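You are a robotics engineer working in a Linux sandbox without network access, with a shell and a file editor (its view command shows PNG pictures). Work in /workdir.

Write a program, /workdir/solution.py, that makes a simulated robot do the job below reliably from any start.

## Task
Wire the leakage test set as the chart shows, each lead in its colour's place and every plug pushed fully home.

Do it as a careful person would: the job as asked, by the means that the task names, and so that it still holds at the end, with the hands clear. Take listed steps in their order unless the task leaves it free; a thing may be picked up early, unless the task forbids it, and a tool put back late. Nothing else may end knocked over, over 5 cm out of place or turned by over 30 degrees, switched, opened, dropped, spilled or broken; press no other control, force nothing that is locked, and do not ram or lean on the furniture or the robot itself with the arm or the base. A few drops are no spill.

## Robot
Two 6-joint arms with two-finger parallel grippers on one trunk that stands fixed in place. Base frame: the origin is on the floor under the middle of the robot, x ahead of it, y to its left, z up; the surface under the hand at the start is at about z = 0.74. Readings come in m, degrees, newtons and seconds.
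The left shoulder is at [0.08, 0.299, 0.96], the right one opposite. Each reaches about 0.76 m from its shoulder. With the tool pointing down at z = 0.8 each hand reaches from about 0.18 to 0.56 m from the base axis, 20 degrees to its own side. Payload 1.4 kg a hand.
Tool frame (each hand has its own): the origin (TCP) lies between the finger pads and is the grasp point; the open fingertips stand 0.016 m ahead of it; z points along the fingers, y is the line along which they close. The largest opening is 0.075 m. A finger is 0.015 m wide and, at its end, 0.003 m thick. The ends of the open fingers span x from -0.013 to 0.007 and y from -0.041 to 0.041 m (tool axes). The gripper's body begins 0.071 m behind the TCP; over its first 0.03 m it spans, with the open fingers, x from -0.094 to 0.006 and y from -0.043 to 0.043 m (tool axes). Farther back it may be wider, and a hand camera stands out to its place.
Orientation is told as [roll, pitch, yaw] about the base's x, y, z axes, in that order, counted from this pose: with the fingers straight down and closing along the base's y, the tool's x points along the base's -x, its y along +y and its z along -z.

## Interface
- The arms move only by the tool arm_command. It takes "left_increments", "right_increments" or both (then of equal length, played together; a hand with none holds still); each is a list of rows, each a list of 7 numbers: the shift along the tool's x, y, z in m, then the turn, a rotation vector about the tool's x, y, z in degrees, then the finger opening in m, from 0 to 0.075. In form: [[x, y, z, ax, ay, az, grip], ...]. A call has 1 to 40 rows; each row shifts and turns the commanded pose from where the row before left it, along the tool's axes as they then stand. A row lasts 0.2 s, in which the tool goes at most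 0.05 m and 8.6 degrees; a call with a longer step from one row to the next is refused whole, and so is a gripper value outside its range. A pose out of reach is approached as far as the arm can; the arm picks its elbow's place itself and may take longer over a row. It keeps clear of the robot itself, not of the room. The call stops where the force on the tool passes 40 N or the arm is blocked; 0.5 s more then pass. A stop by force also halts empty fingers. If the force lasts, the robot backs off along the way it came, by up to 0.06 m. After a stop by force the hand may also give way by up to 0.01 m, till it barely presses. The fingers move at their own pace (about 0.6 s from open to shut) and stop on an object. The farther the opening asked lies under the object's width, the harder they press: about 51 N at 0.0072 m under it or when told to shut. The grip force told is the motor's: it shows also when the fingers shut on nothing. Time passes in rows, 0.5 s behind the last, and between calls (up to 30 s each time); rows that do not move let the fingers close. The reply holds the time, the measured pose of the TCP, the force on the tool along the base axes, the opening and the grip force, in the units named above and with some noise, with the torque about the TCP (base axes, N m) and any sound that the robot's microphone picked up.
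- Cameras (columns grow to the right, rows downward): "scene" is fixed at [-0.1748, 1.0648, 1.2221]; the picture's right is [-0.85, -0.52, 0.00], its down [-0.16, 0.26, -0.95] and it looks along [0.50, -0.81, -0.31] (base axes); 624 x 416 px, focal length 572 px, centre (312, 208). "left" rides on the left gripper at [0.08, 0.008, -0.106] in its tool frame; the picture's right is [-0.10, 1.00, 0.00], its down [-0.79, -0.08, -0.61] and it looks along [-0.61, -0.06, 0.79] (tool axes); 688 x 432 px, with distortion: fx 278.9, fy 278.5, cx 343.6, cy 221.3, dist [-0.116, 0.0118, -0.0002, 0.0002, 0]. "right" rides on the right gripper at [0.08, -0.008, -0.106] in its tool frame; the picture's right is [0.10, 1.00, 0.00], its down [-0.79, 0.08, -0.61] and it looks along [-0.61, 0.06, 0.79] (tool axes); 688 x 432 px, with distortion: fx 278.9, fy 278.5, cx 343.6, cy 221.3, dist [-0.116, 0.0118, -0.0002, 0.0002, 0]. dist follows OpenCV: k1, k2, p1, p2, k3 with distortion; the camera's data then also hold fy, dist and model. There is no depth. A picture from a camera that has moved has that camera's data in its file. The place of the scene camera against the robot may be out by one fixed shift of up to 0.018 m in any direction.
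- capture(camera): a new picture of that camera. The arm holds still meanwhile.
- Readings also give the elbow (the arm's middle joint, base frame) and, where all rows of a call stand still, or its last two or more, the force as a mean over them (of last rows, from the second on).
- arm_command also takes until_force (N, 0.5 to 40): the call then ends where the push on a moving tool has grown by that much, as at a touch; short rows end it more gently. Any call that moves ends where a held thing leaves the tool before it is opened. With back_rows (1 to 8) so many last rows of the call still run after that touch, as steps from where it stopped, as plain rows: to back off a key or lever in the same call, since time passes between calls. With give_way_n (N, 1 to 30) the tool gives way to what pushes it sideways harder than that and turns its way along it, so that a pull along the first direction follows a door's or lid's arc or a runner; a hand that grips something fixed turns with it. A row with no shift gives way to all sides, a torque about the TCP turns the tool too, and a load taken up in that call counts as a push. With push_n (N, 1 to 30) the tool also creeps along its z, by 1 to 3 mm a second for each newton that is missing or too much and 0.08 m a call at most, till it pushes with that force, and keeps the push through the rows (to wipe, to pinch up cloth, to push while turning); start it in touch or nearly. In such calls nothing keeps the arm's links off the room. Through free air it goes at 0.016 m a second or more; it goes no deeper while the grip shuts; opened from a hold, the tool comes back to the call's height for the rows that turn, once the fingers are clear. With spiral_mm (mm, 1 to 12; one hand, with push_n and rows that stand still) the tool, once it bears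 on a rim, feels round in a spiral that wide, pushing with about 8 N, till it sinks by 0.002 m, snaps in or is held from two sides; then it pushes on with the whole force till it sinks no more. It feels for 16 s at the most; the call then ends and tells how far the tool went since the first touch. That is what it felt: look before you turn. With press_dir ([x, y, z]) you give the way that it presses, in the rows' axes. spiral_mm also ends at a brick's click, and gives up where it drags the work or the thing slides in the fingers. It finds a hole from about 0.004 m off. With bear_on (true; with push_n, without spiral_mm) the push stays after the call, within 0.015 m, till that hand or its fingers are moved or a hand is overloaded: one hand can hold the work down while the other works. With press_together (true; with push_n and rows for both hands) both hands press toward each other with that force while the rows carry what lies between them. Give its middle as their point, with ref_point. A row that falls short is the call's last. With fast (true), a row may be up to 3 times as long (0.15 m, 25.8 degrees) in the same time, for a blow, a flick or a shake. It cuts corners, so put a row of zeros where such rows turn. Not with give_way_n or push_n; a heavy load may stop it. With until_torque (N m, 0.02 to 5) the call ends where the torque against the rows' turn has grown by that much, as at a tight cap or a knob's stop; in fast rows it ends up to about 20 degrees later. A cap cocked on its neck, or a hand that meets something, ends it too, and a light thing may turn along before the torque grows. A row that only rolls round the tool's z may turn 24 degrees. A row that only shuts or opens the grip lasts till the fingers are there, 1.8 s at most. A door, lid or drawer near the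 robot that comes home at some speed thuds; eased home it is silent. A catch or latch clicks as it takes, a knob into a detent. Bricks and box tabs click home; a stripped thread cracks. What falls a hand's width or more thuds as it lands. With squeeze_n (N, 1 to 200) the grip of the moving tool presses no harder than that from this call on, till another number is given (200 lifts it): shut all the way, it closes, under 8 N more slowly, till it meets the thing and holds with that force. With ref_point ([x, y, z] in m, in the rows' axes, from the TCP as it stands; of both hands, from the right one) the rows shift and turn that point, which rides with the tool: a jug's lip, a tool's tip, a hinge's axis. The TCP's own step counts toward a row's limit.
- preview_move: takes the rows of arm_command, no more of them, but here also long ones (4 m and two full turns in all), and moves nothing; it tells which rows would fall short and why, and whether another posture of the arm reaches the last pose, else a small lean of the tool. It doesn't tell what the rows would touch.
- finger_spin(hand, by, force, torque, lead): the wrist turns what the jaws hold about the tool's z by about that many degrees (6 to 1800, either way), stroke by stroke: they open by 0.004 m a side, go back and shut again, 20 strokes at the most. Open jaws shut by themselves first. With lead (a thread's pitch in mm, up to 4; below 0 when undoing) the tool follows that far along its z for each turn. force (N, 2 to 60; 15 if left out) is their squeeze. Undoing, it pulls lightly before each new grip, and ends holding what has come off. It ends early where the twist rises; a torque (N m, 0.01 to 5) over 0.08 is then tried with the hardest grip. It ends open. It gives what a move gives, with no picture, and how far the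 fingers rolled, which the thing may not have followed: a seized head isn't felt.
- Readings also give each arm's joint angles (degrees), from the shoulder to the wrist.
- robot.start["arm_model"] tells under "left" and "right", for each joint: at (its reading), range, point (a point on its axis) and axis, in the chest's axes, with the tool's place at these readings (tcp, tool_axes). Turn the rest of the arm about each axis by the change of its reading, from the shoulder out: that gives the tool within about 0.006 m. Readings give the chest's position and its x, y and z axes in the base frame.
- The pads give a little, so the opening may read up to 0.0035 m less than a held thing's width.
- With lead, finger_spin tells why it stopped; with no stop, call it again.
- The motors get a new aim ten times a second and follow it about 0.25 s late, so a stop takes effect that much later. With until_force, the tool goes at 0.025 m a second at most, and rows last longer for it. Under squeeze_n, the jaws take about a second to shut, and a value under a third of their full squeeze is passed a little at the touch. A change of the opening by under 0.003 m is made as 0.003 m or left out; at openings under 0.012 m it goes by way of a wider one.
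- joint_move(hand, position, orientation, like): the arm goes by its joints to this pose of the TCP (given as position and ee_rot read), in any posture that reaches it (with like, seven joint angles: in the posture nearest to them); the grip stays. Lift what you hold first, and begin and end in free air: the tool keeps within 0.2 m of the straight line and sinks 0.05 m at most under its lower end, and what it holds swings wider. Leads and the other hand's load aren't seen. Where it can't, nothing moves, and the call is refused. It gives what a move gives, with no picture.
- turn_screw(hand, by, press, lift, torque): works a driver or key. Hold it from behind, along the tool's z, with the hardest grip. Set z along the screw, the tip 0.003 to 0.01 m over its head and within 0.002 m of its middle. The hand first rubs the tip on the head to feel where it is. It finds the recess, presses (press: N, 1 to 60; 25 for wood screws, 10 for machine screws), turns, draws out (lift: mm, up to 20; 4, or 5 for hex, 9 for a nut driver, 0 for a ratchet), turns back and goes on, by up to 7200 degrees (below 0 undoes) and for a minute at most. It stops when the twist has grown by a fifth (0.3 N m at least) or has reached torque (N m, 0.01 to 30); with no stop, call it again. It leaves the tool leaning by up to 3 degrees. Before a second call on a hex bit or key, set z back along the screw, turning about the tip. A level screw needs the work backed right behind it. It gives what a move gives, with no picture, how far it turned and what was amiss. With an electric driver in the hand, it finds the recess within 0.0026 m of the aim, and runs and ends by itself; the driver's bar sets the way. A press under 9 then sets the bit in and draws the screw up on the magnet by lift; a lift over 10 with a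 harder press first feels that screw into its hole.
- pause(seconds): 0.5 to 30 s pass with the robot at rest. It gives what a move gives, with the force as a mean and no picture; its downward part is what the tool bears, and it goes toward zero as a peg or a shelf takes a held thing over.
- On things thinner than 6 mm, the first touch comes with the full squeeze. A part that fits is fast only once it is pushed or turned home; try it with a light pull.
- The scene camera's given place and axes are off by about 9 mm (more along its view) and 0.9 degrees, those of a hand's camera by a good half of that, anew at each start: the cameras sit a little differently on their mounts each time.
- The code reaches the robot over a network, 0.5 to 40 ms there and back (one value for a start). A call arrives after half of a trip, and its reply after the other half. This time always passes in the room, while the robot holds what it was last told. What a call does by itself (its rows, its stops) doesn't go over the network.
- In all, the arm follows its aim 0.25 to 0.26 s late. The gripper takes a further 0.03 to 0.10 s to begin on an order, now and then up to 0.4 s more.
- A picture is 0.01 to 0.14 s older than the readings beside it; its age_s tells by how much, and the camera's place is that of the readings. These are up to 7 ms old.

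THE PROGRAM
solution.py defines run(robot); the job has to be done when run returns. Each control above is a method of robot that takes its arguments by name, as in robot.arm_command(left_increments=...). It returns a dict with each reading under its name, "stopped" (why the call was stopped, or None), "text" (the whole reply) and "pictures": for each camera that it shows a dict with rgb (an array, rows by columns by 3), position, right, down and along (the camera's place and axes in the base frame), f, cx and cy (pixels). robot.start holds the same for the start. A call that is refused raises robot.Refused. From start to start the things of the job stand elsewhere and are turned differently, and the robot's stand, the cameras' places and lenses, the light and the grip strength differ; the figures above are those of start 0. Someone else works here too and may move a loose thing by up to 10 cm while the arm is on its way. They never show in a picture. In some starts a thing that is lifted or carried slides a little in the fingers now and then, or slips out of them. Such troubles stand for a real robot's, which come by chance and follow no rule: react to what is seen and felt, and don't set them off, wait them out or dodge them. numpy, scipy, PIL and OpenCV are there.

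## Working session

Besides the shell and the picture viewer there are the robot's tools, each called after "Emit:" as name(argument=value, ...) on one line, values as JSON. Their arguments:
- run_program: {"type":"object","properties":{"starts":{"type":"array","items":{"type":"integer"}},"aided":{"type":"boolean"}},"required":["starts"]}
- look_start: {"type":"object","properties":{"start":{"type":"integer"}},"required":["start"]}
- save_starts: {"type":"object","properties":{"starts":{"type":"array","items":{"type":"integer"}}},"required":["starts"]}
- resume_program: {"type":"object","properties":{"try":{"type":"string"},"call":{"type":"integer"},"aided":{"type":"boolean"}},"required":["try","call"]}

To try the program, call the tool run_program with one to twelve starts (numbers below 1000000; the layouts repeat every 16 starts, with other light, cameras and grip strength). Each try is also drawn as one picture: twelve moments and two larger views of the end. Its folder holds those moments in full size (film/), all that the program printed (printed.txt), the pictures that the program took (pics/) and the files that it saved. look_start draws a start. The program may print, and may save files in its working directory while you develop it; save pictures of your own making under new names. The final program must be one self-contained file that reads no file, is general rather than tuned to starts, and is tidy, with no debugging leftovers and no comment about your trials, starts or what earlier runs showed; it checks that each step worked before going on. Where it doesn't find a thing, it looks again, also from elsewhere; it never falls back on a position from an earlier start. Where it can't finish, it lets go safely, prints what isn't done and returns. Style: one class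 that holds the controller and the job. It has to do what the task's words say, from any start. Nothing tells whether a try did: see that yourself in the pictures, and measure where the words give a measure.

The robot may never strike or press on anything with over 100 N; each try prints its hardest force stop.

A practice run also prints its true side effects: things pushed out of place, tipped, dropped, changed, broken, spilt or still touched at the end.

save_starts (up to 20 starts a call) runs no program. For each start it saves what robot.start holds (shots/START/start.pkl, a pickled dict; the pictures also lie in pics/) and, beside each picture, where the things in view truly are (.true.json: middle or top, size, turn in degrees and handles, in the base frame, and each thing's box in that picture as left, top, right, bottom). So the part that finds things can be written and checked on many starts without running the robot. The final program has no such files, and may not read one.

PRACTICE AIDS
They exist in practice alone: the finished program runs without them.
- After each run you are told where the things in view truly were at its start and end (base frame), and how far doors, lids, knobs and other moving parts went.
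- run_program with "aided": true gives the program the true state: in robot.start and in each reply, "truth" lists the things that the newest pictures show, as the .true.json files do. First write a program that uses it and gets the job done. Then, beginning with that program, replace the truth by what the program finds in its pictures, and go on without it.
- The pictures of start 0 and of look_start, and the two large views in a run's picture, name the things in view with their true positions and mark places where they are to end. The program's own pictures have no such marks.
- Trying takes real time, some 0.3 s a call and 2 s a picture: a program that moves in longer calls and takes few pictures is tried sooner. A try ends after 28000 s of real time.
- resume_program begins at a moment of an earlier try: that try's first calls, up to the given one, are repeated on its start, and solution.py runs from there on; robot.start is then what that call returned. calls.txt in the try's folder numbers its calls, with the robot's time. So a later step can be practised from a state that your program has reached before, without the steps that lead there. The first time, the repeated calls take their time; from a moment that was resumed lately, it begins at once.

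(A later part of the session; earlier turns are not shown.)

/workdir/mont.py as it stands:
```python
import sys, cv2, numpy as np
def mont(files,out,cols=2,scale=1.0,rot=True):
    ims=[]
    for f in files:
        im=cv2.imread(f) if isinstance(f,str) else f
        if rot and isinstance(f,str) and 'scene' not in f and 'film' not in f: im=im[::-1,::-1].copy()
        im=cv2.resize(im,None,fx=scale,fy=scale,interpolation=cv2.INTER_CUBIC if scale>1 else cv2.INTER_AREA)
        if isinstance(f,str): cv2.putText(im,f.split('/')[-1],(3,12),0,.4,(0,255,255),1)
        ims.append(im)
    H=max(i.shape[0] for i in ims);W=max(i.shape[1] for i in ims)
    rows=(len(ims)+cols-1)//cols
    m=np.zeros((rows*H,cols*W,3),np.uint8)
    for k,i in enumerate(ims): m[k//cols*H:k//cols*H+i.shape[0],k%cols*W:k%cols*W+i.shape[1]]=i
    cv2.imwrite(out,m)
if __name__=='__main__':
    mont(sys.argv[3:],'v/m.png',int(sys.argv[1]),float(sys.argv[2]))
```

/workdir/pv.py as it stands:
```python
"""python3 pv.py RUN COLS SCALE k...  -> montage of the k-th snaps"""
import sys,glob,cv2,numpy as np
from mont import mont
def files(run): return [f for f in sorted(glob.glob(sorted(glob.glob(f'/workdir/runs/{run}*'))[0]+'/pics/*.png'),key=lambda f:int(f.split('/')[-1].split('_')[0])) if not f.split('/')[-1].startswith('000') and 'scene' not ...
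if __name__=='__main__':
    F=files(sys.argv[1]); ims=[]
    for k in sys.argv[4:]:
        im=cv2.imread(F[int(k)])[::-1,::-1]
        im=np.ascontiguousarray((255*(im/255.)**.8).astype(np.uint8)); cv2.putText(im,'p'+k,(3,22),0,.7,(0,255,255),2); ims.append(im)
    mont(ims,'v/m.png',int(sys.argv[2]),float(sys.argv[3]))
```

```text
start 630: the program ran to its end; ended at 1108 s after 703 calls; force stops 0; side effects: none; picture: runs/058_start630/film.png
truly, at the start (base frame, m): blue test lead middle [0.349, 0.205, 0.744]; blue banana plug middle [0.451, 0.27, 0.747], turned -66.0 degrees; blue banana plug middle [0.468, 0.227, 0.747], turned -71.0 degrees; black test lead middle [0.375, 0.146, 0.743]; black banana plug middle [0.491, 0.178, 0.747], turned -83.0 degrees; black banana plug middle [0.493, 0.132, 0.747], turned -86.0 degrees; green test lead middle [0.313, 0.013, 0.743]; green banana plug middle [0.417, 0.072, 0.747], turned -72.0 degrees; green banana plug middle [0.432, 0.028, 0.747], turned -72.0 degrees; red test lead middle [0.307, -0.102, 0.743]; red banana plug middle [0.417, -0.054, 0.747], turned -77.0 degrees; red banana plug middle [0.427, -0.099, 0.747], turned -77.0 degrees; yellow test lead middle [0.369, -0.203, 0.743]; yellow banana plug middle [0.481, -0.158, 0.747], turned -78.0 degrees; yellow banana plug middle [0.49, -0.203, 0.747], turned -79.0 degrees; dial panel middle [0.38, -0.488, 0.768], turned -90.0 degrees
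truly, at the end (base frame, m): blue test lead middle [0.443, -0.089, 0.769]; blue banana plug middle [0.532, -0.178, 0.78], turned -90.0 degrees; blue banana plug middle [0.532, -0.002, 0.78], turned -90.0 degrees; black test lead middle [0.424, 0.129, 0.758]; black banana plug middle [0.532, 0.233, 0.78], turned -89.0 degrees; black banana plug middle [0.532, 0.038, 0.78], turned -90.0 degrees; green test lead middle [0.418, -0.081, 0.757]; green banana plug middle [0.532, -0.042, 0.78], turned -90.0 degrees; green banana plug middle [0.532, -0.098, 0.78], turned -90.0 degrees; red test lead middle [0.417, 0.159, 0.76]; red banana plug middle [0.532, 0.193, 0.78], turned -90.0 degrees; red banana plug middle [0.532, 0.133, 0.78], turned -90.0 degrees; yellow test lead middle [0.429, -0.022, 0.762]; yellow banana plug middle [0.532, 0.093, 0.78], turned -90.0 degrees; yellow banana plug middle [0.532, -0.138, 0.78], turned -90.0 degrees; dial panel middle [0.38, -0.488, 0.768], turned -90.0 degrees
                                                                                                                                                                                                                                                                                                                                                                                                                                                                                                                                                                                                                                                                                                                                                                                                                                                                                                                                                                                                                                                                                                                                                                                                                                                                                                                                                                                                                                      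                                                                                                                                                                                                                                                                                                                                                                                                                                                                                                                                                                                                                                                                                                                                                                                                                                                                                                                                                                                                                                                                                                                                                    faulty []

start 631: the program ran to its end; ended at 1308 s after 831 calls; force stops 0; side effects: none; picture: runs/058_start631/film.png
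truly, at the start (base frame, m): blue test lead middle [0.237, 0.28, 0.744]; blue banana plug middle [0.339, 0.351, 0.747], turned -68.0 degrees; blue banana plug middle [0.35, 0.308, 0.747], turned -62.0 degrees; black test lead middle [0.242, 0.255, 0.746]; black banana plug middle [0.364, 0.254, 0.747], turned -101.0 degrees; black banana plug middle [0.352, 0.21, 0.747], turned -101.0 degrees; green test lead middle [0.26, 0.119, 0.744]; green banana plug middle [0.376, 0.151, 0.747], turned -86.0 degrees; green banana plug middle [0.379, 0.105, 0.747], turned -86.0 degrees; red test lead middle [0.267, 0.061, 0.743]; red banana plug middle [0.387, 0.063, 0.747], turned -100.0 degrees; red banana plug middle [0.379, 0.018, 0.747], turned -100.0 degrees; yellow test lead middle [0.305, -0.07, 0.743]; yellow banana plug middle [0.422, -0.043, 0.747], turned -88.0 degrees; yellow banana plug middle [0.423, -0.089, 0.747], turned -88.0 degrees; green pointer knob middle [0.31, -0.16, 0.749], turned -75.0 degrees
truly, at the end (base frame, m): blue test lead middle [0.429, -0.011, 0.773]; blue banana plug middle [0.482, 0.098, 0.78], turned -90.0 degrees; blue banana plug middle [0.482, -0.078, 0.78], turned -90.0 degrees; black test lead middle [0.384, 0.211, 0.79]; black banana plug middle [0.482, 0.333, 0.78], turned -90.0 degrees; black banana plug middle [0.482, 0.138, 0.78], turned -90.0 degrees; green test lead middle [0.367, 0.026, 0.759]; green banana plug middle [0.482, 0.058, 0.78], turned -90.0 degrees; green banana plug middle [0.482, 0.002, 0.78], turned -90.0 degrees; red test lead middle [0.376, 0.239, 0.805]; red banana plug middle [0.482, 0.293, 0.78], turned -90.0 degrees; red banana plug middle [0.482, 0.233, 0.78], turned -91.0 degrees; yellow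 test lead middle [0.381, 0.073, 0.774]; yellow banana plug middle [0.482, 0.193, 0.78], turned -90.0 degrees; yellow banana plug middle [0.482, -0.038, 0.78], turned -90.0 degrees; dial panel middle [0.33, -0.388, 0.768], turned -90.0 degrees
                                                                                                                                                                                                                                                                                                                                                                                                                                                                                                                                                                                                                                                                                                                                                                                                                                                                                                                                                                                                                                                                                                                                                                                                                                                                                                                                                                                                                                                                                                                                                                                                                                                                                                                                                                                                                                                                                                                                                                                                                                                                                                                                                                                                                                            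                                                                                                                                                                                                                                                                                                                                              faulty []

start 638: the program ran to its end; ended at 1643 s after 1007 calls; force stops 1, the hardest at 53 N; side effects: none; picture: runs/058_start638/film.png
truly, at the start (base frame, m): blue test lead middle [0.367, 0.197, 0.743]; blue banana plug middle [0.484, 0.222, 0.747], turned -89.0 degrees; blue banana plug middle [0.485, 0.176, 0.747], turned -89.0 degrees; black test lead middle [0.281, 0.073, 0.743]; black banana plug middle [0.399, 0.095, 0.747], turned -91.0 degrees; black banana plug middle [0.398, 0.049, 0.747], turned -91.0 degrees; green test lead middle [0.357, -0.043, 0.743]; green banana plug middle [0.47, -0.003, 0.747], turned -82.0 degrees; green banana plug middle [0.477, -0.049, 0.747], turned -82.0 degrees; red test lead middle [0.286, -0.131, 0.743]; red banana plug middle [0.397, -0.081, 0.747], turned -76.0 degrees; red banana plug middle [0.403, -0.126, 0.747], turned -78.0 degrees; yellow test lead middle [0.319, -0.2, 0.744]; yellow banana plug middle [0.439, -0.2, 0.747], turned -101.0 degrees; yellow banana plug middle [0.43, -0.245, 0.747], turned -102.0 degrees; green pointer knob middle [0.36, -0.31, 0.749], turned -75.0 degrees
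truly, at the end (base frame, m): blue test lead middle [0.442, -0.138, 0.766]; blue banana plug middle [0.532, -0.228, 0.78], turned -90.0 degrees; blue banana plug middle [0.531, -0.051, 0.78], turned -93.0 degrees; black test lead middle [0.425, 0.084, 0.756]; black banana plug middle [0.532, 0.183, 0.78], turned -90.0 degrees; black banana plug middle [0.532, -0.012, 0.78], turned -90.0 degrees; green test lead middle [0.418, -0.118, 0.758]; green banana plug middle [0.532, -0.092, 0.78], turned -90.0 degrees; green banana plug middle [0.532, -0.148, 0.78], turned -90.0 degrees; red test lead middle [0.452, 0.057, 0.769]; red banana plug middle [0.532, 0.143, 0.78], turned -90.0 degrees; red banana plug middle [0.532, 0.083, 0.78], turned -90.0 degrees; yellow test lead middle [0.507, -0.058, 0.772]; yellow banana plug middle [0.532, -0.188, 0.78], turned -35.0 degrees; yellow banana plug middle [0.532, 0.043, 0.78], turned -90.0 degrees; yellow switch deck middle [0.357, -0.369, 0.767], turned -110.0 degrees
                                                                                                                                                                                                                                                                                                                                                                                                                                                                                                                                                                                                                                                                                                                                                                                                                                                                                                                                                                                                                                                                                                                                                                                                                                                                                                                                                                                                                          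                                                                                                                                                                                                                                                                                                                                                                                                                                                                                                                                                                                                                                                                                                                                                                                                                                                                                                                                                                                                                                                                                                                                                                faulty []

start 639: the program ran to its end; ended at 1237 s after 801 calls; force stops 0; side effects: none; picture: runs/058_start639/film.png
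truly, at the start (base frame, m): blue test lead middle [0.287, 0.076, 0.743]; blue banana plug middle [0.391, 0.136, 0.747], turned -71.0 degrees; blue banana plug middle [0.406, 0.092, 0.747], turned -71.0 degrees; black test lead middle [0.376, 0.112, 0.744]; black banana plug middle [0.496, 0.129, 0.747], turned -96.0 degrees; black banana plug middle [0.491, 0.083, 0.747], turned -96.0 degrees; green test lead middle [0.354, 0.003, 0.743]; green banana plug middle [0.471, 0.032, 0.747], turned -87.0 degrees; green banana plug middle [0.473, -0.014, 0.747], turned -87.0 degrees; red test lead middle [0.357, -0.092, 0.743]; red banana plug middle [0.475, -0.114, 0.747], turned -112.0 degrees; red banana plug middle [0.458, -0.156, 0.747], turned -112.0 degrees; yellow test lead middle [0.338, -0.267, 0.743]; yellow banana plug middle [0.458, -0.264, 0.747], turned -100.0 degrees; yellow banana plug middle [0.451, -0.31, 0.747], turned -100.0 degrees; green pointer knob middle [0.36, -0.36, 0.749], turned -75.0 degrees
truly, at the end (base frame, m): blue test lead middle [0.45, -0.195, 0.77]; blue banana plug middle [0.532, -0.102, 0.78], turned -90.0 degrees; blue banana plug middle [0.532, -0.278, 0.78], turned -90.0 degrees; black test lead middle [0.424, 0.033, 0.757]; black banana plug middle [0.532, 0.133, 0.78], turned -90.0 degrees; black banana plug middle [0.532, -0.062, 0.78], turned -90.0 degrees; green test lead middle [0.421, -0.177, 0.762]; green banana plug middle [0.532, -0.142, 0.78], turned -104.0 degrees; green banana plug middle [0.532, -0.198, 0.78], turned -90.0 degrees; red test lead middle [0.426, 0.049, 0.768]; red banana plug middle [0.532, 0.093, 0.78], turned 71.0 degrees; red banana plug middle [0.532, 0.033, 0.78], turned -90.0 degrees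; yellow test lead middle [0.431, -0.122, 0.758]; yellow banana plug middle [0.532, -0.007, 0.78], turned -90.0 degrees; yellow banana plug middle [0.532, -0.238, 0.78], turned -90.0 degrees; yellow switch deck middle [0.357, -0.419, 0.767], turned -110.0 degrees
                                                                                                                                                                                                                                                                                                                                                                                                                                                                                                                                                                                                                                                                                                                                                                                                                                                                                                                                                                                                                                                                                                                                                                                                                                                                                                                                                                                                                                                                                                                                                                                                                                                                                                                                                                                                                                                                                                                                                                                                                                                                                                                                                                                                                        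                                                                                                                                                                                                                                                                                                                                                                  faulty []

start 640: the program ran to its end; ended at 982 s after 595 calls; force stops 0; side effects: none; picture: runs/058_start640/film.png
truly, at the start (base frame, m): blue test lead middle [0.37, 0.304, 0.743]; blue banana plug middle [0.475, 0.361, 0.747], turned -72.0 degrees; blue banana plug middle [0.49, 0.317, 0.747], turned -72.0 degrees; black test lead middle [0.282, 0.244, 0.743]; black banana plug middle [0.404, 0.253, 0.747], turned -97.0 degrees; black banana plug middle [0.394, 0.206, 0.747], turned -97.0 degrees; green test lead middle [0.303, 0.134, 0.744]; green banana plug middle [0.42, 0.159, 0.747], turned -87.0 degrees; green banana plug middle [0.421, 0.113, 0.747], turned -94.0 degrees; red test lead middle [0.346, 0.092, 0.743]; red banana plug middle [0.456, 0.043, 0.747], turned -125.0 degrees; red banana plug middle [0.429, 0.006, 0.747], turned -123.0 degrees; yellow test lead middle [0.286, -0.046, 0.743]; yellow banana plug middle [0.406, -0.042, 0.747], turned -99.0 degrees; yellow banana plug middle [0.398, -0.088, 0.747], turned -99.0 degrees; dial panel middle [0.38, -0.388, 0.768], turned -90.0 degrees
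truly, at the end (base frame, m): blue test lead middle [0.449, 0.017, 0.771]; blue banana plug middle [0.532, -0.078, 0.78], turned -90.0 degrees; blue banana plug middle [0.532, 0.098, 0.78], turned -90.0 degrees; black test lead middle [0.424, 0.236, 0.759]; black banana plug middle [0.532, 0.333, 0.78], turned -90.0 degrees; black banana plug middle [0.532, 0.138, 0.78], turned -90.0 degrees; green test lead middle [0.418, 0.024, 0.757]; green banana plug middle [0.532, 0.058, 0.78], turned -90.0 degrees; green banana plug middle [0.532, 0.002, 0.78], turned -90.0 degrees; red test lead middle [0.416, 0.266, 0.76]; red banana plug middle [0.532, 0.293, 0.78], turned -90.0 degrees; red banana plug middle [0.532, 0.233, 0.78], turned -90.0 degrees; yellow test lead middle [0.429, 0.079, 0.763]; yellow banana plug middle [0.532, 0.193, 0.78], turned -90.0 degrees; yellow banana plug middle [0.532, -0.038, 0.78], turned -90.0 degrees; dial panel middle [0.38, -0.388, 0.768], turned -90.0 degrees
                                                                                                                                                                                                                                                                                                                                                                                                                                                                                                                                                                                                                                                                                                                                                                                                                                                                                                                                                                                                                                                                                                                                                                                                                                                                                                                                                                                                                                            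                                                                                                                                                                                                                                                                                                                                                                                                                                                                                                                                                                                                                                                                                                                                                                                                                                                                                                                                                                                                                                                                                                                                              faulty []

start 642: the program ran to its end; ended at 1087 s after 701 calls; force stops 0; side effects: none; picture: runs/058_start642/film.png
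truly, at the start (base frame, m): blue test lead middle [0.301, 0.216, 0.744]; blue banana plug middle [0.392, 0.296, 0.747], turned -58.0 degrees; blue banana plug middle [0.415, 0.256, 0.747], turned -59.0 degrees; black test lead middle [0.325, 0.231, 0.743]; black banana plug middle [0.439, 0.193, 0.747], turned -119.0 degrees; black banana plug middle [0.417, 0.153, 0.747], turned -120.0 degrees; green test lead middle [0.295, 0.106, 0.743]; green banana plug middle [0.415, 0.094, 0.747], turned -107.0 degrees; green banana plug middle [0.402, 0.05, 0.747], turned -107.0 degrees; red test lead middle [0.298, -0.024, 0.743]; red banana plug middle [0.417, -0.009, 0.747], turned -94.0 degrees; red banana plug middle [0.414, -0.055, 0.747], turned -94.0 degrees; yellow test lead middle [0.29, -0.142, 0.743]; yellow banana plug middle [0.395, -0.098, 0.747], turned -68.0 degrees; yellow banana plug middle [0.412, -0.14, 0.747], turned -68.0 degrees; dial panel middle [0.33, -0.438, 0.768], turned -90.0 degrees
truly, at the end (base frame, m): blue test lead middle [0.402, 0.002, 0.78]; blue banana plug middle [0.482, 0.048, 0.78], turned -90.0 degrees; blue banana plug middle [0.482, -0.128, 0.78], turned 89.0 degrees; black test lead middle [0.395, 0.15, 0.775]; black banana plug middle [0.482, 0.283, 0.78], turned -89.0 degrees; black banana plug middle [0.482, 0.088, 0.78], turned -90.0 degrees; green test lead middle [0.367, -0.025, 0.759]; green banana plug middle [0.482, 0.008, 0.78], turned -90.0 degrees; green banana plug middle [0.482, -0.048, 0.78], turned -90.0 degrees; red test lead middle [0.397, 0.152, 0.781]; red banana plug middle [0.482, 0.243, 0.78], turned -89.0 degrees; red banana plug middle [0.482, 0.183, 0.78], turned -89.0 degrees; yellow test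 lead middle [0.382, 0.017, 0.765]; yellow banana plug middle [0.482, 0.143, 0.78], turned -90.0 degrees; yellow banana plug middle [0.482, -0.088, 0.78], turned -90.0 degrees; dial panel middle [0.33, -0.438, 0.768], turned -90.0 degrees
                                                                                                                                                                                                                                                                                                                                                                                                                                                                                                                                                                                                                                                                                                                                                                                                                                                                                                                                                                                                                                                                                                                                                                                                                                                                                                                                                                                                                                                                                                                                                                                                                                                                                                                                                                                                                                                                                                                                                                                                                                                                                                                                                                                                                                                 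                                                                                                                                                                                                                                                                                                                                         faulty []

start 647: the program ran to its end; ended at 884 s after 545 calls; force stops 0; side effects: none; picture: runs/058_start647/film.png
truly, at the start (base frame, m): blue test lead middle [0.238, 0.28, 0.744]; blue banana plug middle [0.339, 0.351, 0.747], turned -68.0 degrees; blue banana plug middle [0.35, 0.308, 0.747], turned -62.0 degrees; black test lead middle [0.242, 0.255, 0.746]; black banana plug middle [0.364, 0.254, 0.747], turned -101.0 degrees; black banana plug middle [0.352, 0.21, 0.747], turned -101.0 degrees; green test lead middle [0.26, 0.119, 0.744]; green banana plug middle [0.376, 0.151, 0.747], turned -86.0 degrees; green banana plug middle [0.379, 0.105, 0.747], turned -86.0 degrees; red test lead middle [0.267, 0.06, 0.743]; red banana plug middle [0.387, 0.063, 0.747], turned -100.0 degrees; red banana plug middle [0.379, 0.017, 0.747], turned -100.0 degrees; yellow test lead middle [0.305, -0.07, 0.743]; yellow banana plug middle [0.422, -0.043, 0.747], turned -88.0 degrees; yellow banana plug middle [0.423, -0.089, 0.747], turned -88.0 degrees; dial panel middle [0.33, -0.388, 0.768], turned -90.0 degrees
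truly, at the end (base frame, m): blue test lead middle [0.427, 0.063, 0.787]; blue banana plug middle [0.482, 0.098, 0.78], turned -90.0 degrees; blue banana plug middle [0.482, -0.077, 0.78], turned 89.0 degrees; black test lead middle [0.426, 0.189, 0.784]; black banana plug middle [0.482, 0.332, 0.78], turned -88.0 degrees; black banana plug middle [0.482, 0.138, 0.78], turned -90.0 degrees; green test lead middle [0.367, 0.025, 0.759]; green banana plug middle [0.482, 0.058, 0.78], turned -90.0 degrees; green banana plug middle [0.482, 0.002, 0.78], turned -90.0 degrees; red test lead middle [0.418, 0.202, 0.785]; red banana plug middle [0.482, 0.293, 0.78], turned -90.0 degrees; red banana plug middle [0.482, 0.233, 0.78], turned -90.0 degrees; yellow test lead middle [0.382, 0.067, 0.766]; yellow banana plug middle [0.482, 0.193, 0.78], turned -90.0 degrees; yellow banana plug middle [0.482, -0.038, 0.78], turned -90.0 degrees; dial panel middle [0.33, -0.388, 0.768], turned -90.0 degrees
                                                                                                                                                                                                                                                                                                                                                                                                                                                                                                                                                                                                                                                                                                                                                                                                                                                                                                                                                                                                                                                                                                                                                                                                                                                                                                                                                                                                                                            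                                                                                                                                                                                                                                                                                                                                                                                                                                                                                                                                                                                                                                                                                                                                                                                                                                                                                                                                                                                                                                                                                                                                              faulty []
```

```bash
cd /workdir; cp final_057.py solution.py; python3 sm.py 058 | cut -c1-260 | grep -v "^$" | head -c 28000
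```

```text
== 058_start608Traceback (most recent call last):
  File "/workdir/sm.py", line 12, in <module>
    elif w[0]=='shut': g=float(re.search(r'gap(\S+)',l).group(1)); out+=' GAP%.0f'%g if abs(g-13.2)>1.2 else ''
                               ^^^^^^^^^^^^^^^^^^^^^^^^^^^^^^
AttributeError: 'NoneType' object has no attribute 'group'
```

```bash
cd /workdir; sed -i "s/elif w\[0\]=='shut': g=/elif w[0]=='shut' and 'gap' not in l: pass\n        elif w[0]=='shut': g=/" sm.py; grep -h "LIMIT" runs/058_*/printed.txt | cut -c1-900; python3 sm.py 058_start638 | cut -c1-330; python3 sm.py 058_start608 | cut -c1-330; grep -c "" runs/058_*/printed.txt | head -0; grep -l "did not work" runs/058_*/printed.txt
```

```text
   [LIMIT] 651 arm_command {'left_increments': 38, 'until_force': 16} clock: 984.1 ; left_position: [0.4102, -0.0955, 0.824] ; left_ee_rot: [-2.4, -10.8, -24.8] ; left_ft_force: [-2.2, 2.4, -1.2] ; left_wrist_torque: [-0.03, -0.01, -0.03] ; left_finger_gap: 0.0129 ; left_grasp_force: 51.1 ; left_joint angles: [47.3, 72.4, 0.0, 24.9, 71.8, 91.9, 22.1] ; left_elbow: [0.244, 0.1, 1.0399] ; right_position: [0.2794, -0.4193, 0.9905] ; right_ee_rot: [-0.3, 0.1, -0.3] ; right_ft_force: [-0.1, 0.1, -1.1] ; right_wrist_torque: [-0.02, -0.02, 0.01] ; right_finger_gap: 0.0749 ; right_grasp_force: 0.1 ; right_joint angles: [-24.2, 3.7, 0.0, 98.4, 77.8, 90.3, -23.9] ; right_elbow: [0.0939, -0.3149, 1.2231] ; left joints allow a turn about the tool's z of: [10.0, -90.0] ; chest position: [-0.0002, -0.0002, 0.9599] ; chest axes: [[1.0, 0.0, -0.0001], [0.0, 1.0, 0.0], [0.0001, 0.0, 1.0]] ; stops so far:
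   [LIMIT] 513 arm_command {'right_increments': 2, 'until_force': 16} clock: 825.5 ; left_position: [0.2791, 0.4187, 0.9901] ; left_ee_rot: [-0.1, 0.5, 0.0] ; left_ft_force: [-1.1, 0.3, -0.2] ; left_wrist_torque: [0.0, -0.02, 0.0] ; left_finger_gap: 0.0749 ; left_grasp_force: 0.0 ; left_joint angles: [-24.2, 4.1, 0.0, 98.2, 78.3, 90.1, -24.2] ; left_elbow: [0.095, 0.3161, 1.223] ; right_position: [0.4176, -0.0045, 0.7661] ; right_ee_rot: [0.0, -29.2, 51.0] ; right_ft_force: [-3.8, -3.6, 7.6] ; right_wrist_torque: [0.08, 0.01, 0.01] ; right_finger_gap: 0.0129 ; right_grasp_force: 6.1 ; right_joint angles: [38.4, 40.9, 0.0, 102.7, 7.7, 83.9, -11.0] ; right_elbow: [0.2111, -0.18, 1.1601] ; right joints allow a turn about the tool's z of: [130.0, -110.0] ; chest position: [-0.0, 0.0001, 0.9599] ; chest axes: [[1.0, 0.0, 0.0001], [0.0, 1.0, 0.0], [-0.0001, 0.0, 1.0]] ; stops so far: 1, the ha
== 058_start638
blue None l t0/28 VIA n62 p27 h1 q0.89 laid[-119.3 210. 7. ]
green None l t0/28 VIA n85 p32 h8 q0.87 laid[-119.3 10. 7. ]
black 0 l t0/28 n106 p37 h-0 q0.63 |1 0 0 F18/10 d18.3
black 4 l t0/28 n143 p46 h-45 q0.85 |-0 1 0 F18/10 d19.5
red 1 l t0/28 n192 p59 h14 q1.00 SL-5.8/0.46 STOP208(nged by as much as was asked) laid[-217.7 140. 7. ]
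red 1 l t0/28 n219 p66 h51 q0.78 |1 0 -0 F18/10 d19.4
red 2 l t0/28 n266 p75 h-44 q0.91 |-3 0 1 F16/7 d15.6
yellow None l t0/28 VIA n320 p89 h-80 q0.99 laid[-167.7 -180. 7. ] SHORT337
yellow None l t0/28 VIA n347 p94 h-92 q0.99 laid[-77.1 -60. 7. ] SHORT364
yellow None l t0/28 VIA n374 p99 h-69 q0.99 laid[-207.1 -160. 7. ]
green 7 r t0/28 n398 p104 h7 q0.87 |1 -0 -0 F16/7 d18.8
green 6 r t0/28 n436 p113 h58 q0.99 STOP447(nged by as much as was asked) GAP19 laid[-104.8 23.3 7.2]
green 6 r t0/28/CABLE VIA n477 p120 h52 q0.98 GAP0
green 6 r t0/28 n497 p124 h50 q1.00 GAP17 STOP513(ool passed its limit at 53 N)
[LIMIT] 513 arm_command {'right_increments': 2, 'until_force': 16} clock: 825.5 ; left_position: [0.2791, 0.4187, 0.9901] ; left_ee_rot: [-0.1, 0.5, 0.0] ; left_ft_force: [-1.1, 0.3, -0.2] ; left_wris laid[-121. 23.5 7.3]
green 6 l t0/0/CABLE VIA n529 p131 h51 q0.72 laid[-158.3 -20. 7. ]
green 6 r t0/28 n555 p135 h39 q1.00 |1 -0 -0 F16/7 d19.3
yellow 8 r t0/28 n605 p150 h-35 q0.73 HID0.39/0.54/0.76 laid[-124.6 -72.4 7.4]
yellow 8 r t0/28/CABLE VIA n634 p158 h-37 q0.58 laid[-178.3 -30. 7. ]
yellow 8 r t0/28 n658 p162 h-43 q0.68 |1 0 0 F18/10 d18.7 FALSE:yellow p170 q0.70
yellow 3 l t0/28 n702 p172 h-127 q0.35 ERR[-0.6, -3.2, 1.6] tilt63 GAP18 laid[-180. 42.9 17.3]
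yellow 3 l t15/0/CABLE VIA n727 p179 h-157 q0.97 ERR[-0.6, -2.9, 2.1] tilt86 laid[-198.3 10. 7. ]
yellow 3 l t0/28 n748 p183 h-78 q0.57 |1 1 -0 F16/7 d19.5 OUT4:0.62/-0.5
blue 5 l t0/28 n793 p196 h3 q0.99 |1 1 -1 F18/10 d20.2 OUT5:0.96/2.6 | F21/21 d18.6 NOSNAP OUT5:0.80/2.1 | F21/21 d19.8 NOSNAP OUT5:0.93/3.4 | F21/21 d24.1 NOSNAP OUT5:0.52/0.2
blue 9 l t0/28 VIA n938 p210 h45 q0.84 SL-2.8/-0.94 laid[-137.8 -190. 7. ] SHORT956
blue 9 r t0/28 n965 p216 h-76 q1.00 tilt85 SL-0.3/0.23 |1 0 -0 F18/10 d19.7 OUT4:0.69/-0.5
['black', 'red', 'green', 'yellow', 'blue']
real 2985 136 257
faulty []
== 058_start608
blue None l t0/28 VIA n58 p26 h18 q1.00 laid[-182.8 200. 7. ]
green None l t0/28 VIA n79 p31 h2 q1.00 laid[-141.7 20. 7. ]
black 0 l t0/28 n98 p36 h-5 q0.88 |1 0 0 F18/10 d20.0
black 4 l t0/28 n137 p45 h-57 q0.85 |1 0 -0 F18/10 d19.2
blue None l t0/14 VIA n191 p60 h9 q0.80 laid[-181.7 200. 7. ]
red 1 l t0/28 n213 p65 h-35 q1.00 |-0 1 -0 F18/8 d16.9
red 2 l t0/28 n255 p74 h-75 q1.00 |0 1 -0 F18/9 d17.4
green 7 l t0/28 n312 p89 h-14 q1.00 |1 1 -1 F18/8 d20.6
green 6 l t0/28 n349 p98 h-5 q0.83 GAP18 laid[-138.6 31.5 9.8]
green 6 l t0/28/CABLE VIA n380 p105 h39 q0.82 laid[-179.9 0. 7. ]
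green 6 l t0/28 n399 p109 h35 q1.00 |0 0 -0 F18/9 d19.5 OUT4:0.67/-0.4
yellow 3 l t0/28 n456 p124 h-9 q1.00 |0 1 -0 F12/5 d1.8 NOSNAP |0 0 -1 F18/8 d18.6
yellow 8 l t0/28 n533 p141 h-71 q1.00 |0 1 -0 F18/8 d20.4
blue 5 l t0/28 n595 p157 h15 q0.95 |1 1 -0 F18/8 d19.4
blue 9 l t0/28 VIA n639 p168 h72 q0.82 tilt65 STOP651(ool passed its limit at 40 N)
[LIMIT] 651 arm_command {'left_increments': 38, 'until_force': 16} clock: 984.1 ; left_position: [0.4102, -0.0955, 0.824] ; left_ee_rot: [-2.4, -10.8, -24.8] ; left_ft_force: [-2.2, 2.4, -1.2] ; left_ laid[-119.2 -210. 7. ]
blue 9 r t0/28 n665 p174 h-32 q0.61 tilt101 |-2 1 2 F16/7 d17.7 OUT4:0.62/-0.2
['black', 'red', 'green', 'yellow', 'blue']
real 1961 104 245
faulty []
```

```bash
cd /workdir; grep -v look runs/058_start638/trace.txt | awk '$1>=497 && $1<=520'; grep -n -A14 "hover green n497" runs/058_start638/printed.txt | cut -c1-1500; grep -v look runs/058_start608/trace.txt | awk '$1>=639 && $1<=658'; grep "stop\]" runs/058_start608/printed.txt
```

```text
498 809.2 r set_grip<shut<pick<advance 2 [-129.4   13.4   52.3] [1 0 0] g0.0 
499 811.2 r follow<move<pick<advance 7 [-117.1    2.2   25.9] [-2 -1  1] g0.0 
500 812.8 r follow<move<pick<advance 5 [-128.2   14.4   24.6] [ 2  2 -2] g0.0 
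501 813.9 r set_grip<pick<advance<plug_in 2 [-128.2   14.3   24.4] [0 1 0] g24.1 
502 815.4 r follow<move<pick<advance 5 [-127.9   14.4    7.8] [-1  0  5] g24.1 
503 816.4 r follow<move<settle<pick 2 [-128.    15.     7.1] [-1  0  6] g24.1 
504 817.4 r follow<move<settle<pick 2 [-127.8   15.1    6.1] [-4 -4  8] g24.1 
505 818.3 r follow<move<settle<pick 2 [-127.3   14.6    5.6] [ 0 -2 10] g24.1 
506 819.3 r follow<move<settle<pick 2 [-127.4   14.9    5.3] [-4 -3 12] g24.1 
507 820.2 r follow<move<settle<pick 2 [-127.3   14.9    5.2] [-2 -2 10] g23.8 
508 821.2 r follow<move<settle<pick 2 [-127.8   15.4    5. ] [-3 -2 10] g24.1 
509 822.1 r follow<move<settle<pick 2 [-127.7   15.4    4.9] [-2 -1 10] g23.8 
510 823.1 r follow<move<settle<pick 2 [-127.6   15.     5. ] [-2 -2  8] g24.1 
511 824.4 r set_grip<shut<take_hold<pick 2 [-127.    14.3    4.1] [-2 -2  6] g17.1 
513 825.5 r follow<move<shift<advance 2 [-125.4   21.7   15.3] [-4 -4  8] g12.9 stopped in r
514 826.6 r set_grip<let_go<advance<plug_in 2 [-122.9   20.    15.4] [0 0 5] g24.1 
515 827.8 r follow<move<shift<let_go 3 [-129.6   16.2   23.7] [ 0  0 -1] g23.8 
516 829.4 r follow<move<shift<let_go 5 [-135.6   15.    70.1] [1 0 0] g50.0 
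517 832.3 r follow<move<travel<overview 12 [-201.5   -9.   150.3] [-1 -1 -1] g74.9 
519 834.2 r follow<move<travel<overview 6 [-130.8   57.4  150.1] [0 1 1] g74.9 
193: hover green n497 p124 [-121.    23.5    7.3] h50 p0.7 q1.000 gap23.8 err [0.4 1.1 0.4] -1 tilt 90
194-   way [0.38 0.26 0.51 0.16 0.49 0.62 0.56 0.48 0.28 0.57 0.31 0.22 0.4  0.2  0.33]
195-   shut 12 0.0 39.0 0
196-   shut 12 0.0171 9.4 0
197- shut green n512 p125 [-118.6   24.9    8.1] h50 p1.2 q0.005 gap17.1 err [-0.2  1.5  0.3] 4 tilt 90
198-   [stop] 513 stopped in row 2 (right hand): the force on the tool passed its limit at 53 N 
199-   [LIMIT] 513 arm_command {'right_increments': 2, 'until_force': 16} clock: 825.5 ; left_position: [0.2791, 0.4187, 0.9901] ; left_ee_rot: [-0.1, 0.5, 0.0] ; left_ft_force: [-1.1, 0.3, -0.2] ; left_wrist_torque: [0.0, -0.02, 0.0] ; left_finger_gap: 0.0749 ; left_grasp_force: 0.0 ; left_joint angles: [-24.2, 4.1, 0.0, 98.2, 78.3, 90.1, -24.2] ; left_elbow: [0.095, 0.3161, 1.223] ; right_position: [0.4176, -0.0045, 0.7661] ; right_ee_rot: [0.0, -29.2, 51.0] ; right_ft_force: [-3.8, -3.6, 7.6] ; right_wrist_torque: [0.08, 0.01, 0.01] ; right_finger_gap: 0.0129 ; right_grasp_force: 6.1 ; right_joint angles: [38.4, 40.9, 0.0, 102.7, 7.7, 83.9, -11.0] ; right_elbow: [0.2111, -0.18, 1.1601] ; right joints allow a turn about the tool's z of: [130.0, -110.0] ; chest position: [-0.0, 0.0001, 0.9599] ; chest axes: [[1.0, 0.0, 0.0001], [0.0, 1.0, 0.0], [-0.0001, 0.0, 1.0]] ; stops so far: 1, the hardest at 53 N ; stopped in row 2 (right hand): the force on the tool passed its limit at 53 N (the readings are from after the stop); the commanded pose is now the measured one
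200- laid green n516 p125 [-121.    23.5    7.3] h50 p0.7 q0.000 gap50.0 err [-3.6 -4.9  0.4] -1 tilt 90
201- found green n520 p127 [-117.3   28.3    7. ] h51 p-0.4 q0.743 gap74.9 err [ 0.  -0.1 -0. ] -0 tilt 90
202-green 6 left 0 0/CABLE False
203- flat green n529 p131 [-117.2   28.7    7. ] h51 p0.1 q0.846 gap23.8 err [0.2 0.3 0.1] -0 tilt 90
204- hover green n529 p131 [-117.2   28.7    7. ] h51 p0.1 q0.717 gap23.8 err [0.2 0.3 0.1] -0 tilt 90
205-   way [0.1  0.13 0.08 0.45 0.16 0.34 0.34 0.06 0.05 0.06 0.35 0.37 0.4  0.34 0.6 ]
206-   shut 12 0.0 0.1 2
207-   shut 5 0.0192 2.8 0
640 949.2 l set_grip<shut<pick<advance 2 [-142.2  176.3   67.9] [ 3  0 -1] g0.0 
641 951.1 l follow<move<pick<advance 7 [-143.1  181.8   37.5] [-1 -1  1] g0.0 
642 952.0 l follow<move<settle<pick 2 [-142.5  180.3   36.5] [-1  0  1] g0.0 
643 953.1 l set_grip<pick<advance<plug_in 2 [-142.5  180.5   36.6] [0 0 0] g24.1 
644 954.7 l follow<move<pick<advance 5 [-142.3  180.7   18. ] [0 0 0] g24.1 
645 955.6 l follow<move<settle<pick 2 [-142.4  180.6   16.6] [0 0 1] g24.1 
646 957.1 l set_grip<shut<take_hold<pick 2 [-142.2  180.8   16.2] [1 0 0] g13.6 
647 958.0 l set_grip<take_hold<pick<advance 2 [-142.6  181.2   16.1] [ 1 -1  1] g12.9 
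649 960.7 l follow<move<shift<lift 6 [-146.2  172.1   58.4] [ 0  0 -2] g12.9 
651 984.1 l follow<move<carry<deliver 38 [-127.5 -203.5   66. ] [-2  2 -1] g12.9 stopped in r
652 988.4 l follow<move<travel<lay_down 10 [-150.5 -192.2   14.1] [-2  0  1] g12.9 
653 990.5 l follow<move<travel<slide_to 6 [-128.4 -205.4    4.6] [-2  2  1] g12.9 
654 991.9 l set_grip<let_go<slide_to<lay_down 2 [-128.5 -205.5    4.6] [0 0 1] g24.1 
655 993.0 l follow<move<shift<let_go 3 [-131.4 -205.9   16.9] [ 1 -1 -1] g24.1 
656 994.5 l follow<move<shift<let_go 5 [-137.5 -206.4   61.6] [ 0  0 -1] g50.0 
657 998.5 l follow<park<use<overview 17 [-264.7  285.1  240.9] [-1  0 -1] g50.0 
658 1001.2 r follow<move<travel<overview 11 [-198.4 -245.2  151.2] [-2 -1  1] g74.9 
   [stop] 651 stopped in row 32 (left hand): the force on the tool passed its limit at 40 N 
```

```bash
cd /workdir; python3 pv.py 058_start638 3 0.9 124 125 183 185 186 199 200 201 202 203 204 -2
```

```text
(no output)
```

View /workdir/v/m.png

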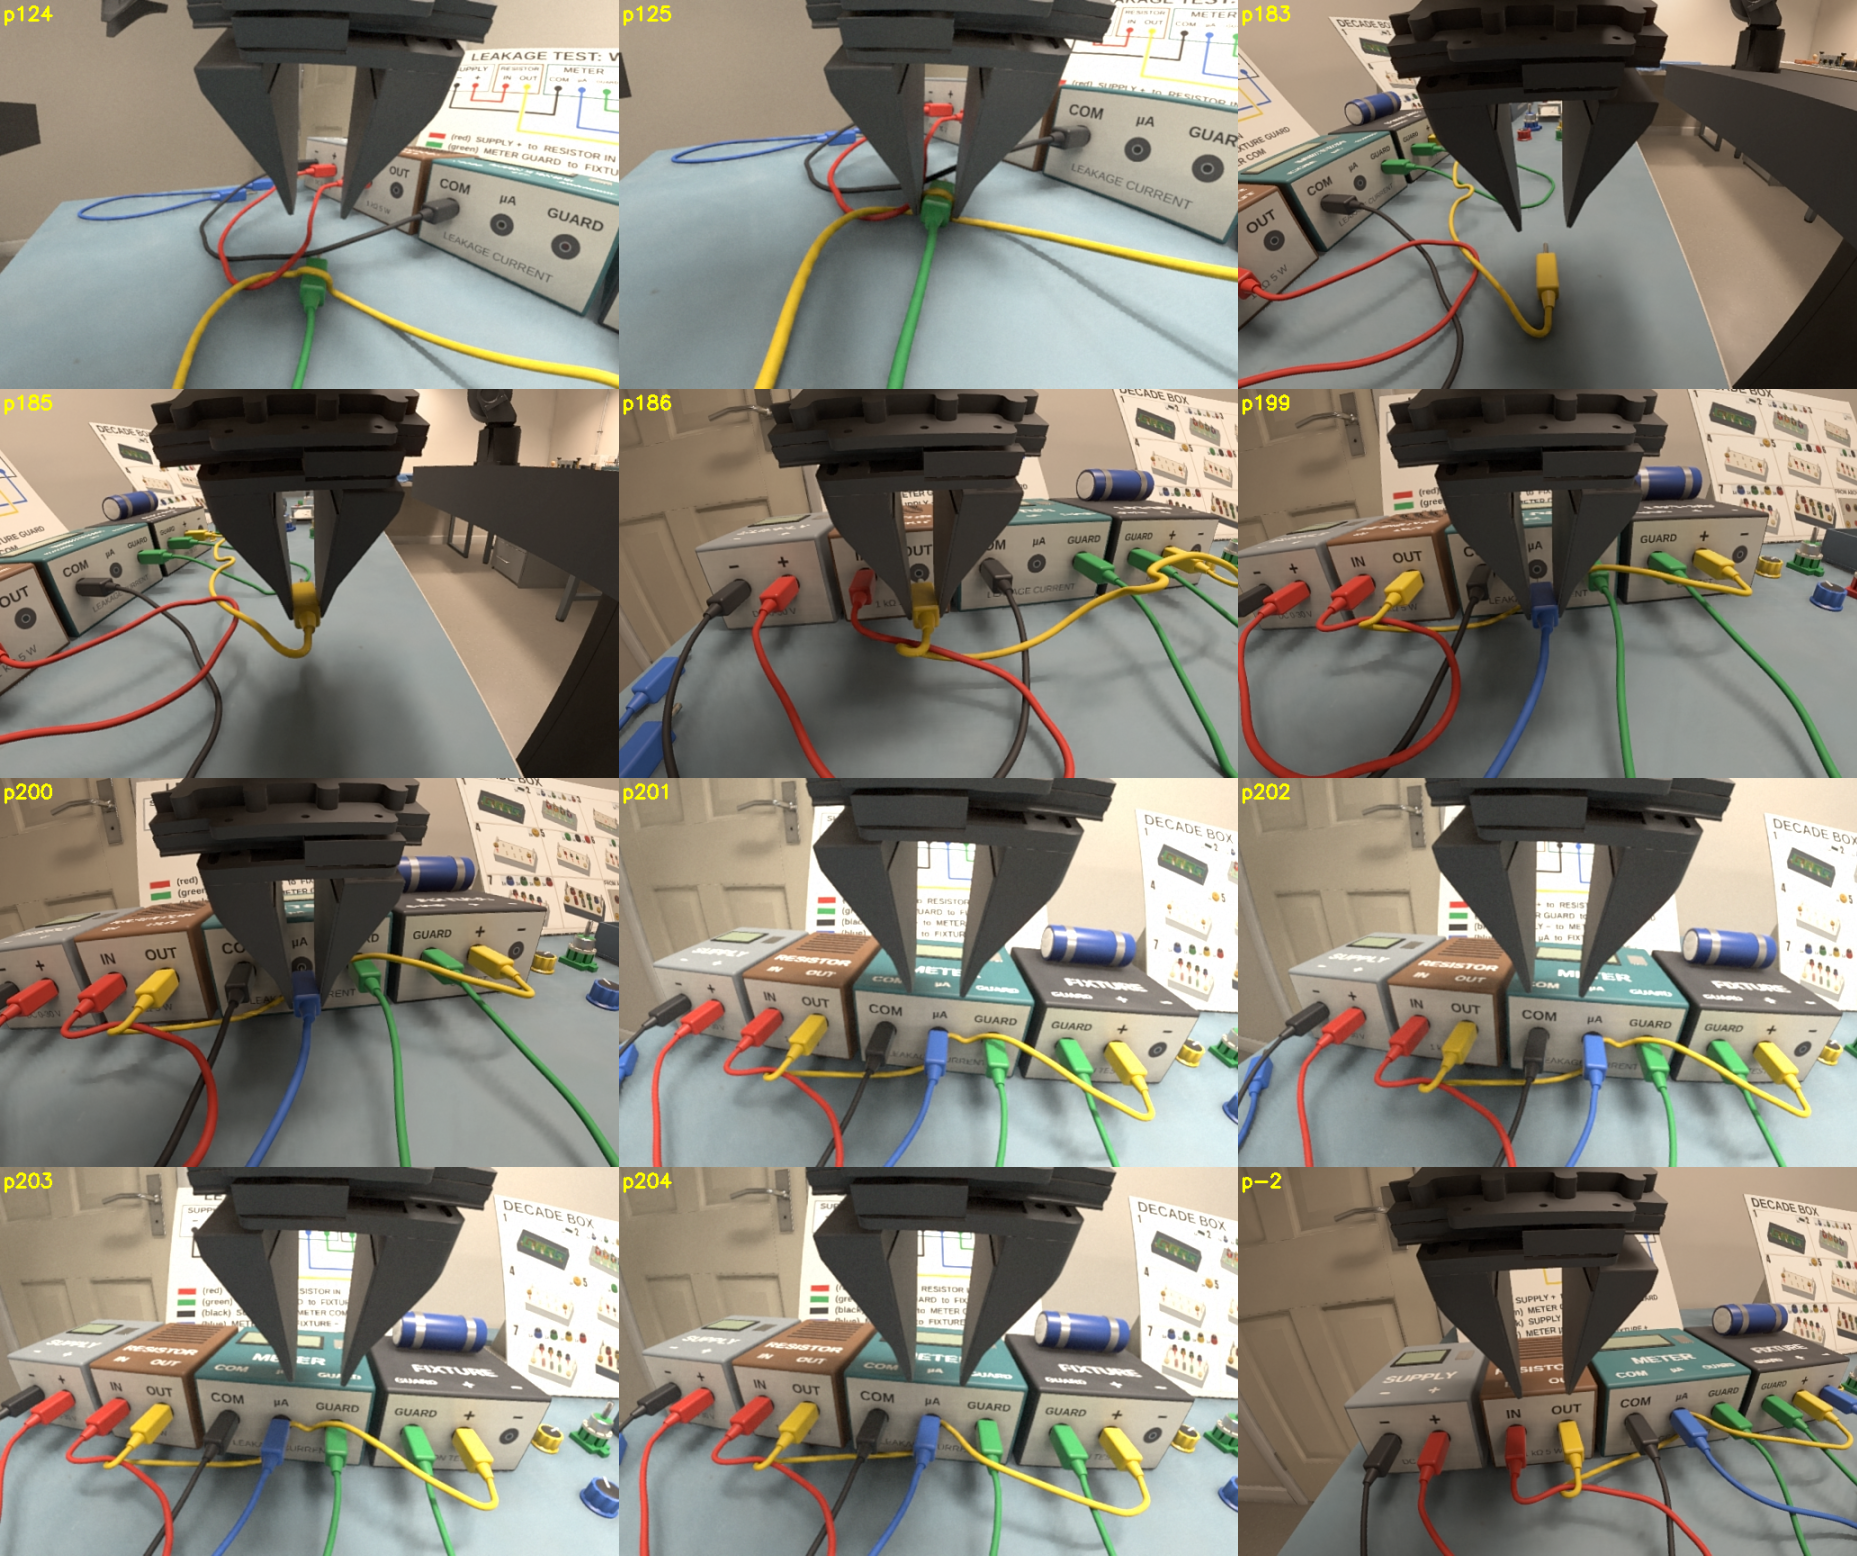

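```bash
cd /workdir; python3 sm.py 058 | grep -E "^==|OUT[0-9]:[0-9.]+/(0\.[89]|[1-9])|NOSNAP|did not|Not done|GAP|STOP|extra" | cut -c1-250; cat runs/058_*/printed.txt | grep -E "^ +shut [0-9]" | awk '{k=$2" "($3>0.0165?"wide":($3>0.0115?"plug":($3>0.001?"cable":"none")))" loops"$5; n[k]++} END{for(k in n) print k,n[k]}' | sort
```

```text
== 058_start608
green 6 l t0/28 n349 p98 h-5 q0.83 GAP18 laid[-138.6 31.5 9.8]
yellow 3 l t0/28 n456 p124 h-9 q1.00 |0 1 -0 F12/5 d1.8 NOSNAP |0 0 -1 F18/8 d18.6
blue 9 l t0/28 VIA n639 p168 h72 q0.82 tilt65 STOP651(ool passed its limit at 40 N)
== 058_start615
blue 5 l t0/28 n473 p130 h62 q0.95 STOP478(nged by as much as was asked) STOP481(nged by as much as was asked) STOP485(nged by as much as was asked) STOP489(nged by as much as was asked) GAP24
blue 5 l t0/28 n502 p134 h62 q0.73 STOP508(nged by as much as was asked) STOP512(nged by as much as was asked) STOP516(nged by as much as was asked) STOP519(nged by as much as was asked) GAP24
blue 5 l t0/28/CABLE VIA n536 p140 h62 q0.91 GAP1
blue 5 l t0/28 n557 p144 h85 q0.81 |4 1 -1 F12/5 d5.6 NOSNAP |1 1 -1 F18/8 d18.4
blue 9 l t0/28 n624 p158 h77 q0.57 tilt87 GAP20 laid[-104.4 183.1 7.2]
blue 9 l t0/28 n679 p169 h80 q0.81 SL-2.3/-0.29 |-1 1 1 F12/5 d2.5 NOSNAP SL-2.3/-0.66 |-1 0 1 F16/7 d20.8 OUT4:0.64/0.1
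== 058_start624
blue 5 l t0/28 n482 p130 h18 q0.72 SL3.0/-0.60 SL3.0/-0.61 SL3.0/-0.65 |-2 1 1 F12/5 d-1.0 NOSNAP |2 1 -1 F18/10 d20.3
== 058_start626
black 0 l t0/28 n109 p39 h-29 q0.73 STOP120(the held thing left the tool) laid[-58. 120.2 7.3]
black 4 l t0/28 n181 p56 h-29 q0.77 |1 1 -1 F12/5 d2.1 NOSNAP |0 1 -0 F18/8 d18.3
green 7 l t0/28 n344 p96 h-17 q1.00 |1 1 -0 F12/5 d3.8 NOSNAP |1 1 -0 F18/8 d20.4
green 6 r t0/28 n412 p109 h64 q1.00 |1 0 -0 F12/5 d2.8 NOSNAP |1 0 -0 F18/8 d19.3 OUT4:0.60/-0.6
blue 5 l t0/28 n602 p152 h34 q0.68 STOP606(nged by as much as was asked) STOP609(nged by as much as was asked) STOP612(nged by as much as was asked) STOP616(nged by as much as was asked) GAP24
blue 5 l t0/28 n630 p156 h36 q0.63 STOP635(nged by as much as was asked) STOP638(nged by as much as was asked) STOP641(nged by as much as was asked) STOP644(nged by as much as was asked) GAP24
blue 5 l t0/28/CABLE VIA n661 p162 h37 q0.75 STOP668(nged by as much as was asked) laid[-87.8 230. 7. ]
blue 9 r t15/28 n754 p183 h-64 q0.94 |2 -0 -0 F12/5 d3.6 NOSNAP |2 0 -1 F16/7 d20.0 OUT4:0.56/-1.0 OUT0:0.59/-0.7
== 058_start628
green 6 r t0/28 n387 p108 h57 q0.96 tilt77 |-0 0 -1 F12/5 d1.1 NOSNAP |0 0 -1 F12/5 d1.2 NOSNAP |0 0 -0 F12/5 d1.3 NOSNAP |-0 0 -0 F18/11 d18.6 OUT4:0.59/-0.0
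== 058_start630
green 7 r t0/28 n327 p92 h18 q1.00 HID0.09/0.00/0.90 |0 1 -1 F12/5 d2.5 NOSNAP |0 0 -1 F18/8 d18.5
== 058_start631
yellow 8 r t0/28 n394 p114 h-49 q1.00 |0 -0 -0 F12/5 d3.1 NOSNAP |0 -0 0 F18/10 d19.5 SHORT456
blue 5 l t0/28 n469 p131 h60 q0.86 SL-5.0/0.22 SL-6.0/-0.58 STOP491(nged by as much as was asked) STOP492(nged by as much as was asked) laid[-154.9 30. 7. ]
blue 5 l t0/28 n503 p138 h-74 q0.57 GAP18 laid[-183.3 24.8 11.5]
blue 5 l t0/28 n550 p149 h-99 q0.38 ERR[3.2, -0.8, 0.0] STOP557(nged by as much as was asked) GAP0
blue 5 l t0/28 n576 p153 h91 q0.92 GAP19 laid[-149.1 203.2 9.1]
blue 9 l t-30/28 n713 p182 h-6 q0.96 SL2.5/-0.27 SL2.5/-0.41 SL2.7/-0.45 |-4 1 3 F12/5 d-1.9 NOSNAP |0 1 -0 F12/5 d2.6 NOSNAP |0 1 0 F18/10 d20.4 OUT2:0.99/1.8 OUT2:0.95/1.6 STOP812(the arm was blocked) | F21/21 d19.5 NOSNAP
== 058_start638
red 1 l t0/28 n192 p59 h14 q1.00 SL-5.8/0.46 STOP208(nged by as much as was asked) laid[-217.7 140. 7. ]
green 6 r t0/28 n436 p113 h58 q0.99 STOP447(nged by as much as was asked) GAP19 laid[-104.8 23.3 7.2]
green 6 r t0/28/CABLE VIA n477 p120 h52 q0.98 GAP0
green 6 r t0/28 n497 p124 h50 q1.00 GAP17 STOP513(ool passed its limit at 53 N)
yellow 3 l t0/28 n702 p172 h-127 q0.35 ERR[-0.6, -3.2, 1.6] tilt63 GAP18 laid[-180. 42.9 17.3]
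blue 5 l t0/28 n793 p196 h3 q0.99 |1 1 -1 F18/10 d20.2 OUT5:0.96/2.6 | F21/21 d18.6 NOSNAP OUT5:0.80/2.1 | F21/21 d19.8 NOSNAP OUT5:0.93/3.4 | F21/21 d24.1 NOSNAP OUT5:0.52/0.2
== 058_start639
blue None l t0/28 VIA n228 p66 h15 q0.65 STOP234(nged by as much as was asked) STOP239(nged by as much as was asked) STOP242(nged by as much as was asked) STOP246(nged by as much as was asked) GAP24
blue None r t0/28 VIA n259 p70 h14 q0.72 STOP282(nged by as much as was asked) STOP286(nged by as much as was asked) GAP24
blue None l t0/28 VIA n300 p74 h14 q0.69 STOP308(nged by as much as was asked) STOP312(nged by as much as was asked) STOP315(nged by as much as was asked) STOP319(nged by as much as was asked) GAP24
blue 5 r t0/28 n603 p147 h16 q0.71 STOP610(nged by as much as was asked) STOP614(nged by as much as was asked) STOP619(nged by as much as was asked) GAP24
blue 5 r t0/28 n640 p151 h17 q0.73 GAP24
blue 5 l t0/28/CABLE VIA n684 p157 h17 q0.88 GAP0
== 058_start640
== 058_start642
green 6 r t0/28 n332 p96 h58 q1.00 |1 0 -1 F12/5 d2.5 NOSNAP |1 -0 -1 F16/7 d20.0
blue 5 l t0/28 n499 p136 h32 q0.82 STOP503(nged by as much as was asked) STOP506(nged by as much as was asked) STOP509(nged by as much as was asked) STOP513(nged by as much as was asked) GAP24
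blue 5 l t0/28 n525 p140 h35 q0.79 STOP533(nged by as much as was asked) STOP537(nged by as much as was asked) STOP540(nged by as much as was asked) STOP543(nged by as much as was asked) GAP24
blue 5 l t0/28/CABLE VIA n560 p146 h37 q0.80 STOP567(nged by as much as was asked) laid[-108.4 150. 7. ]
== 058_start647
red 1 l t0/28 n179 p58 h-10 q1.00 STOP204(the arm was blocked) |0 1 0 F19/13 d18.3
12 cable loops2 1
12 none loops0 77
12 none loops2 117
12 plug loops0 167
12 wide loops0 7
5 cable loops0 6
5 none loops0 3
5 plug loops0 2
5 wide loops0 2
```

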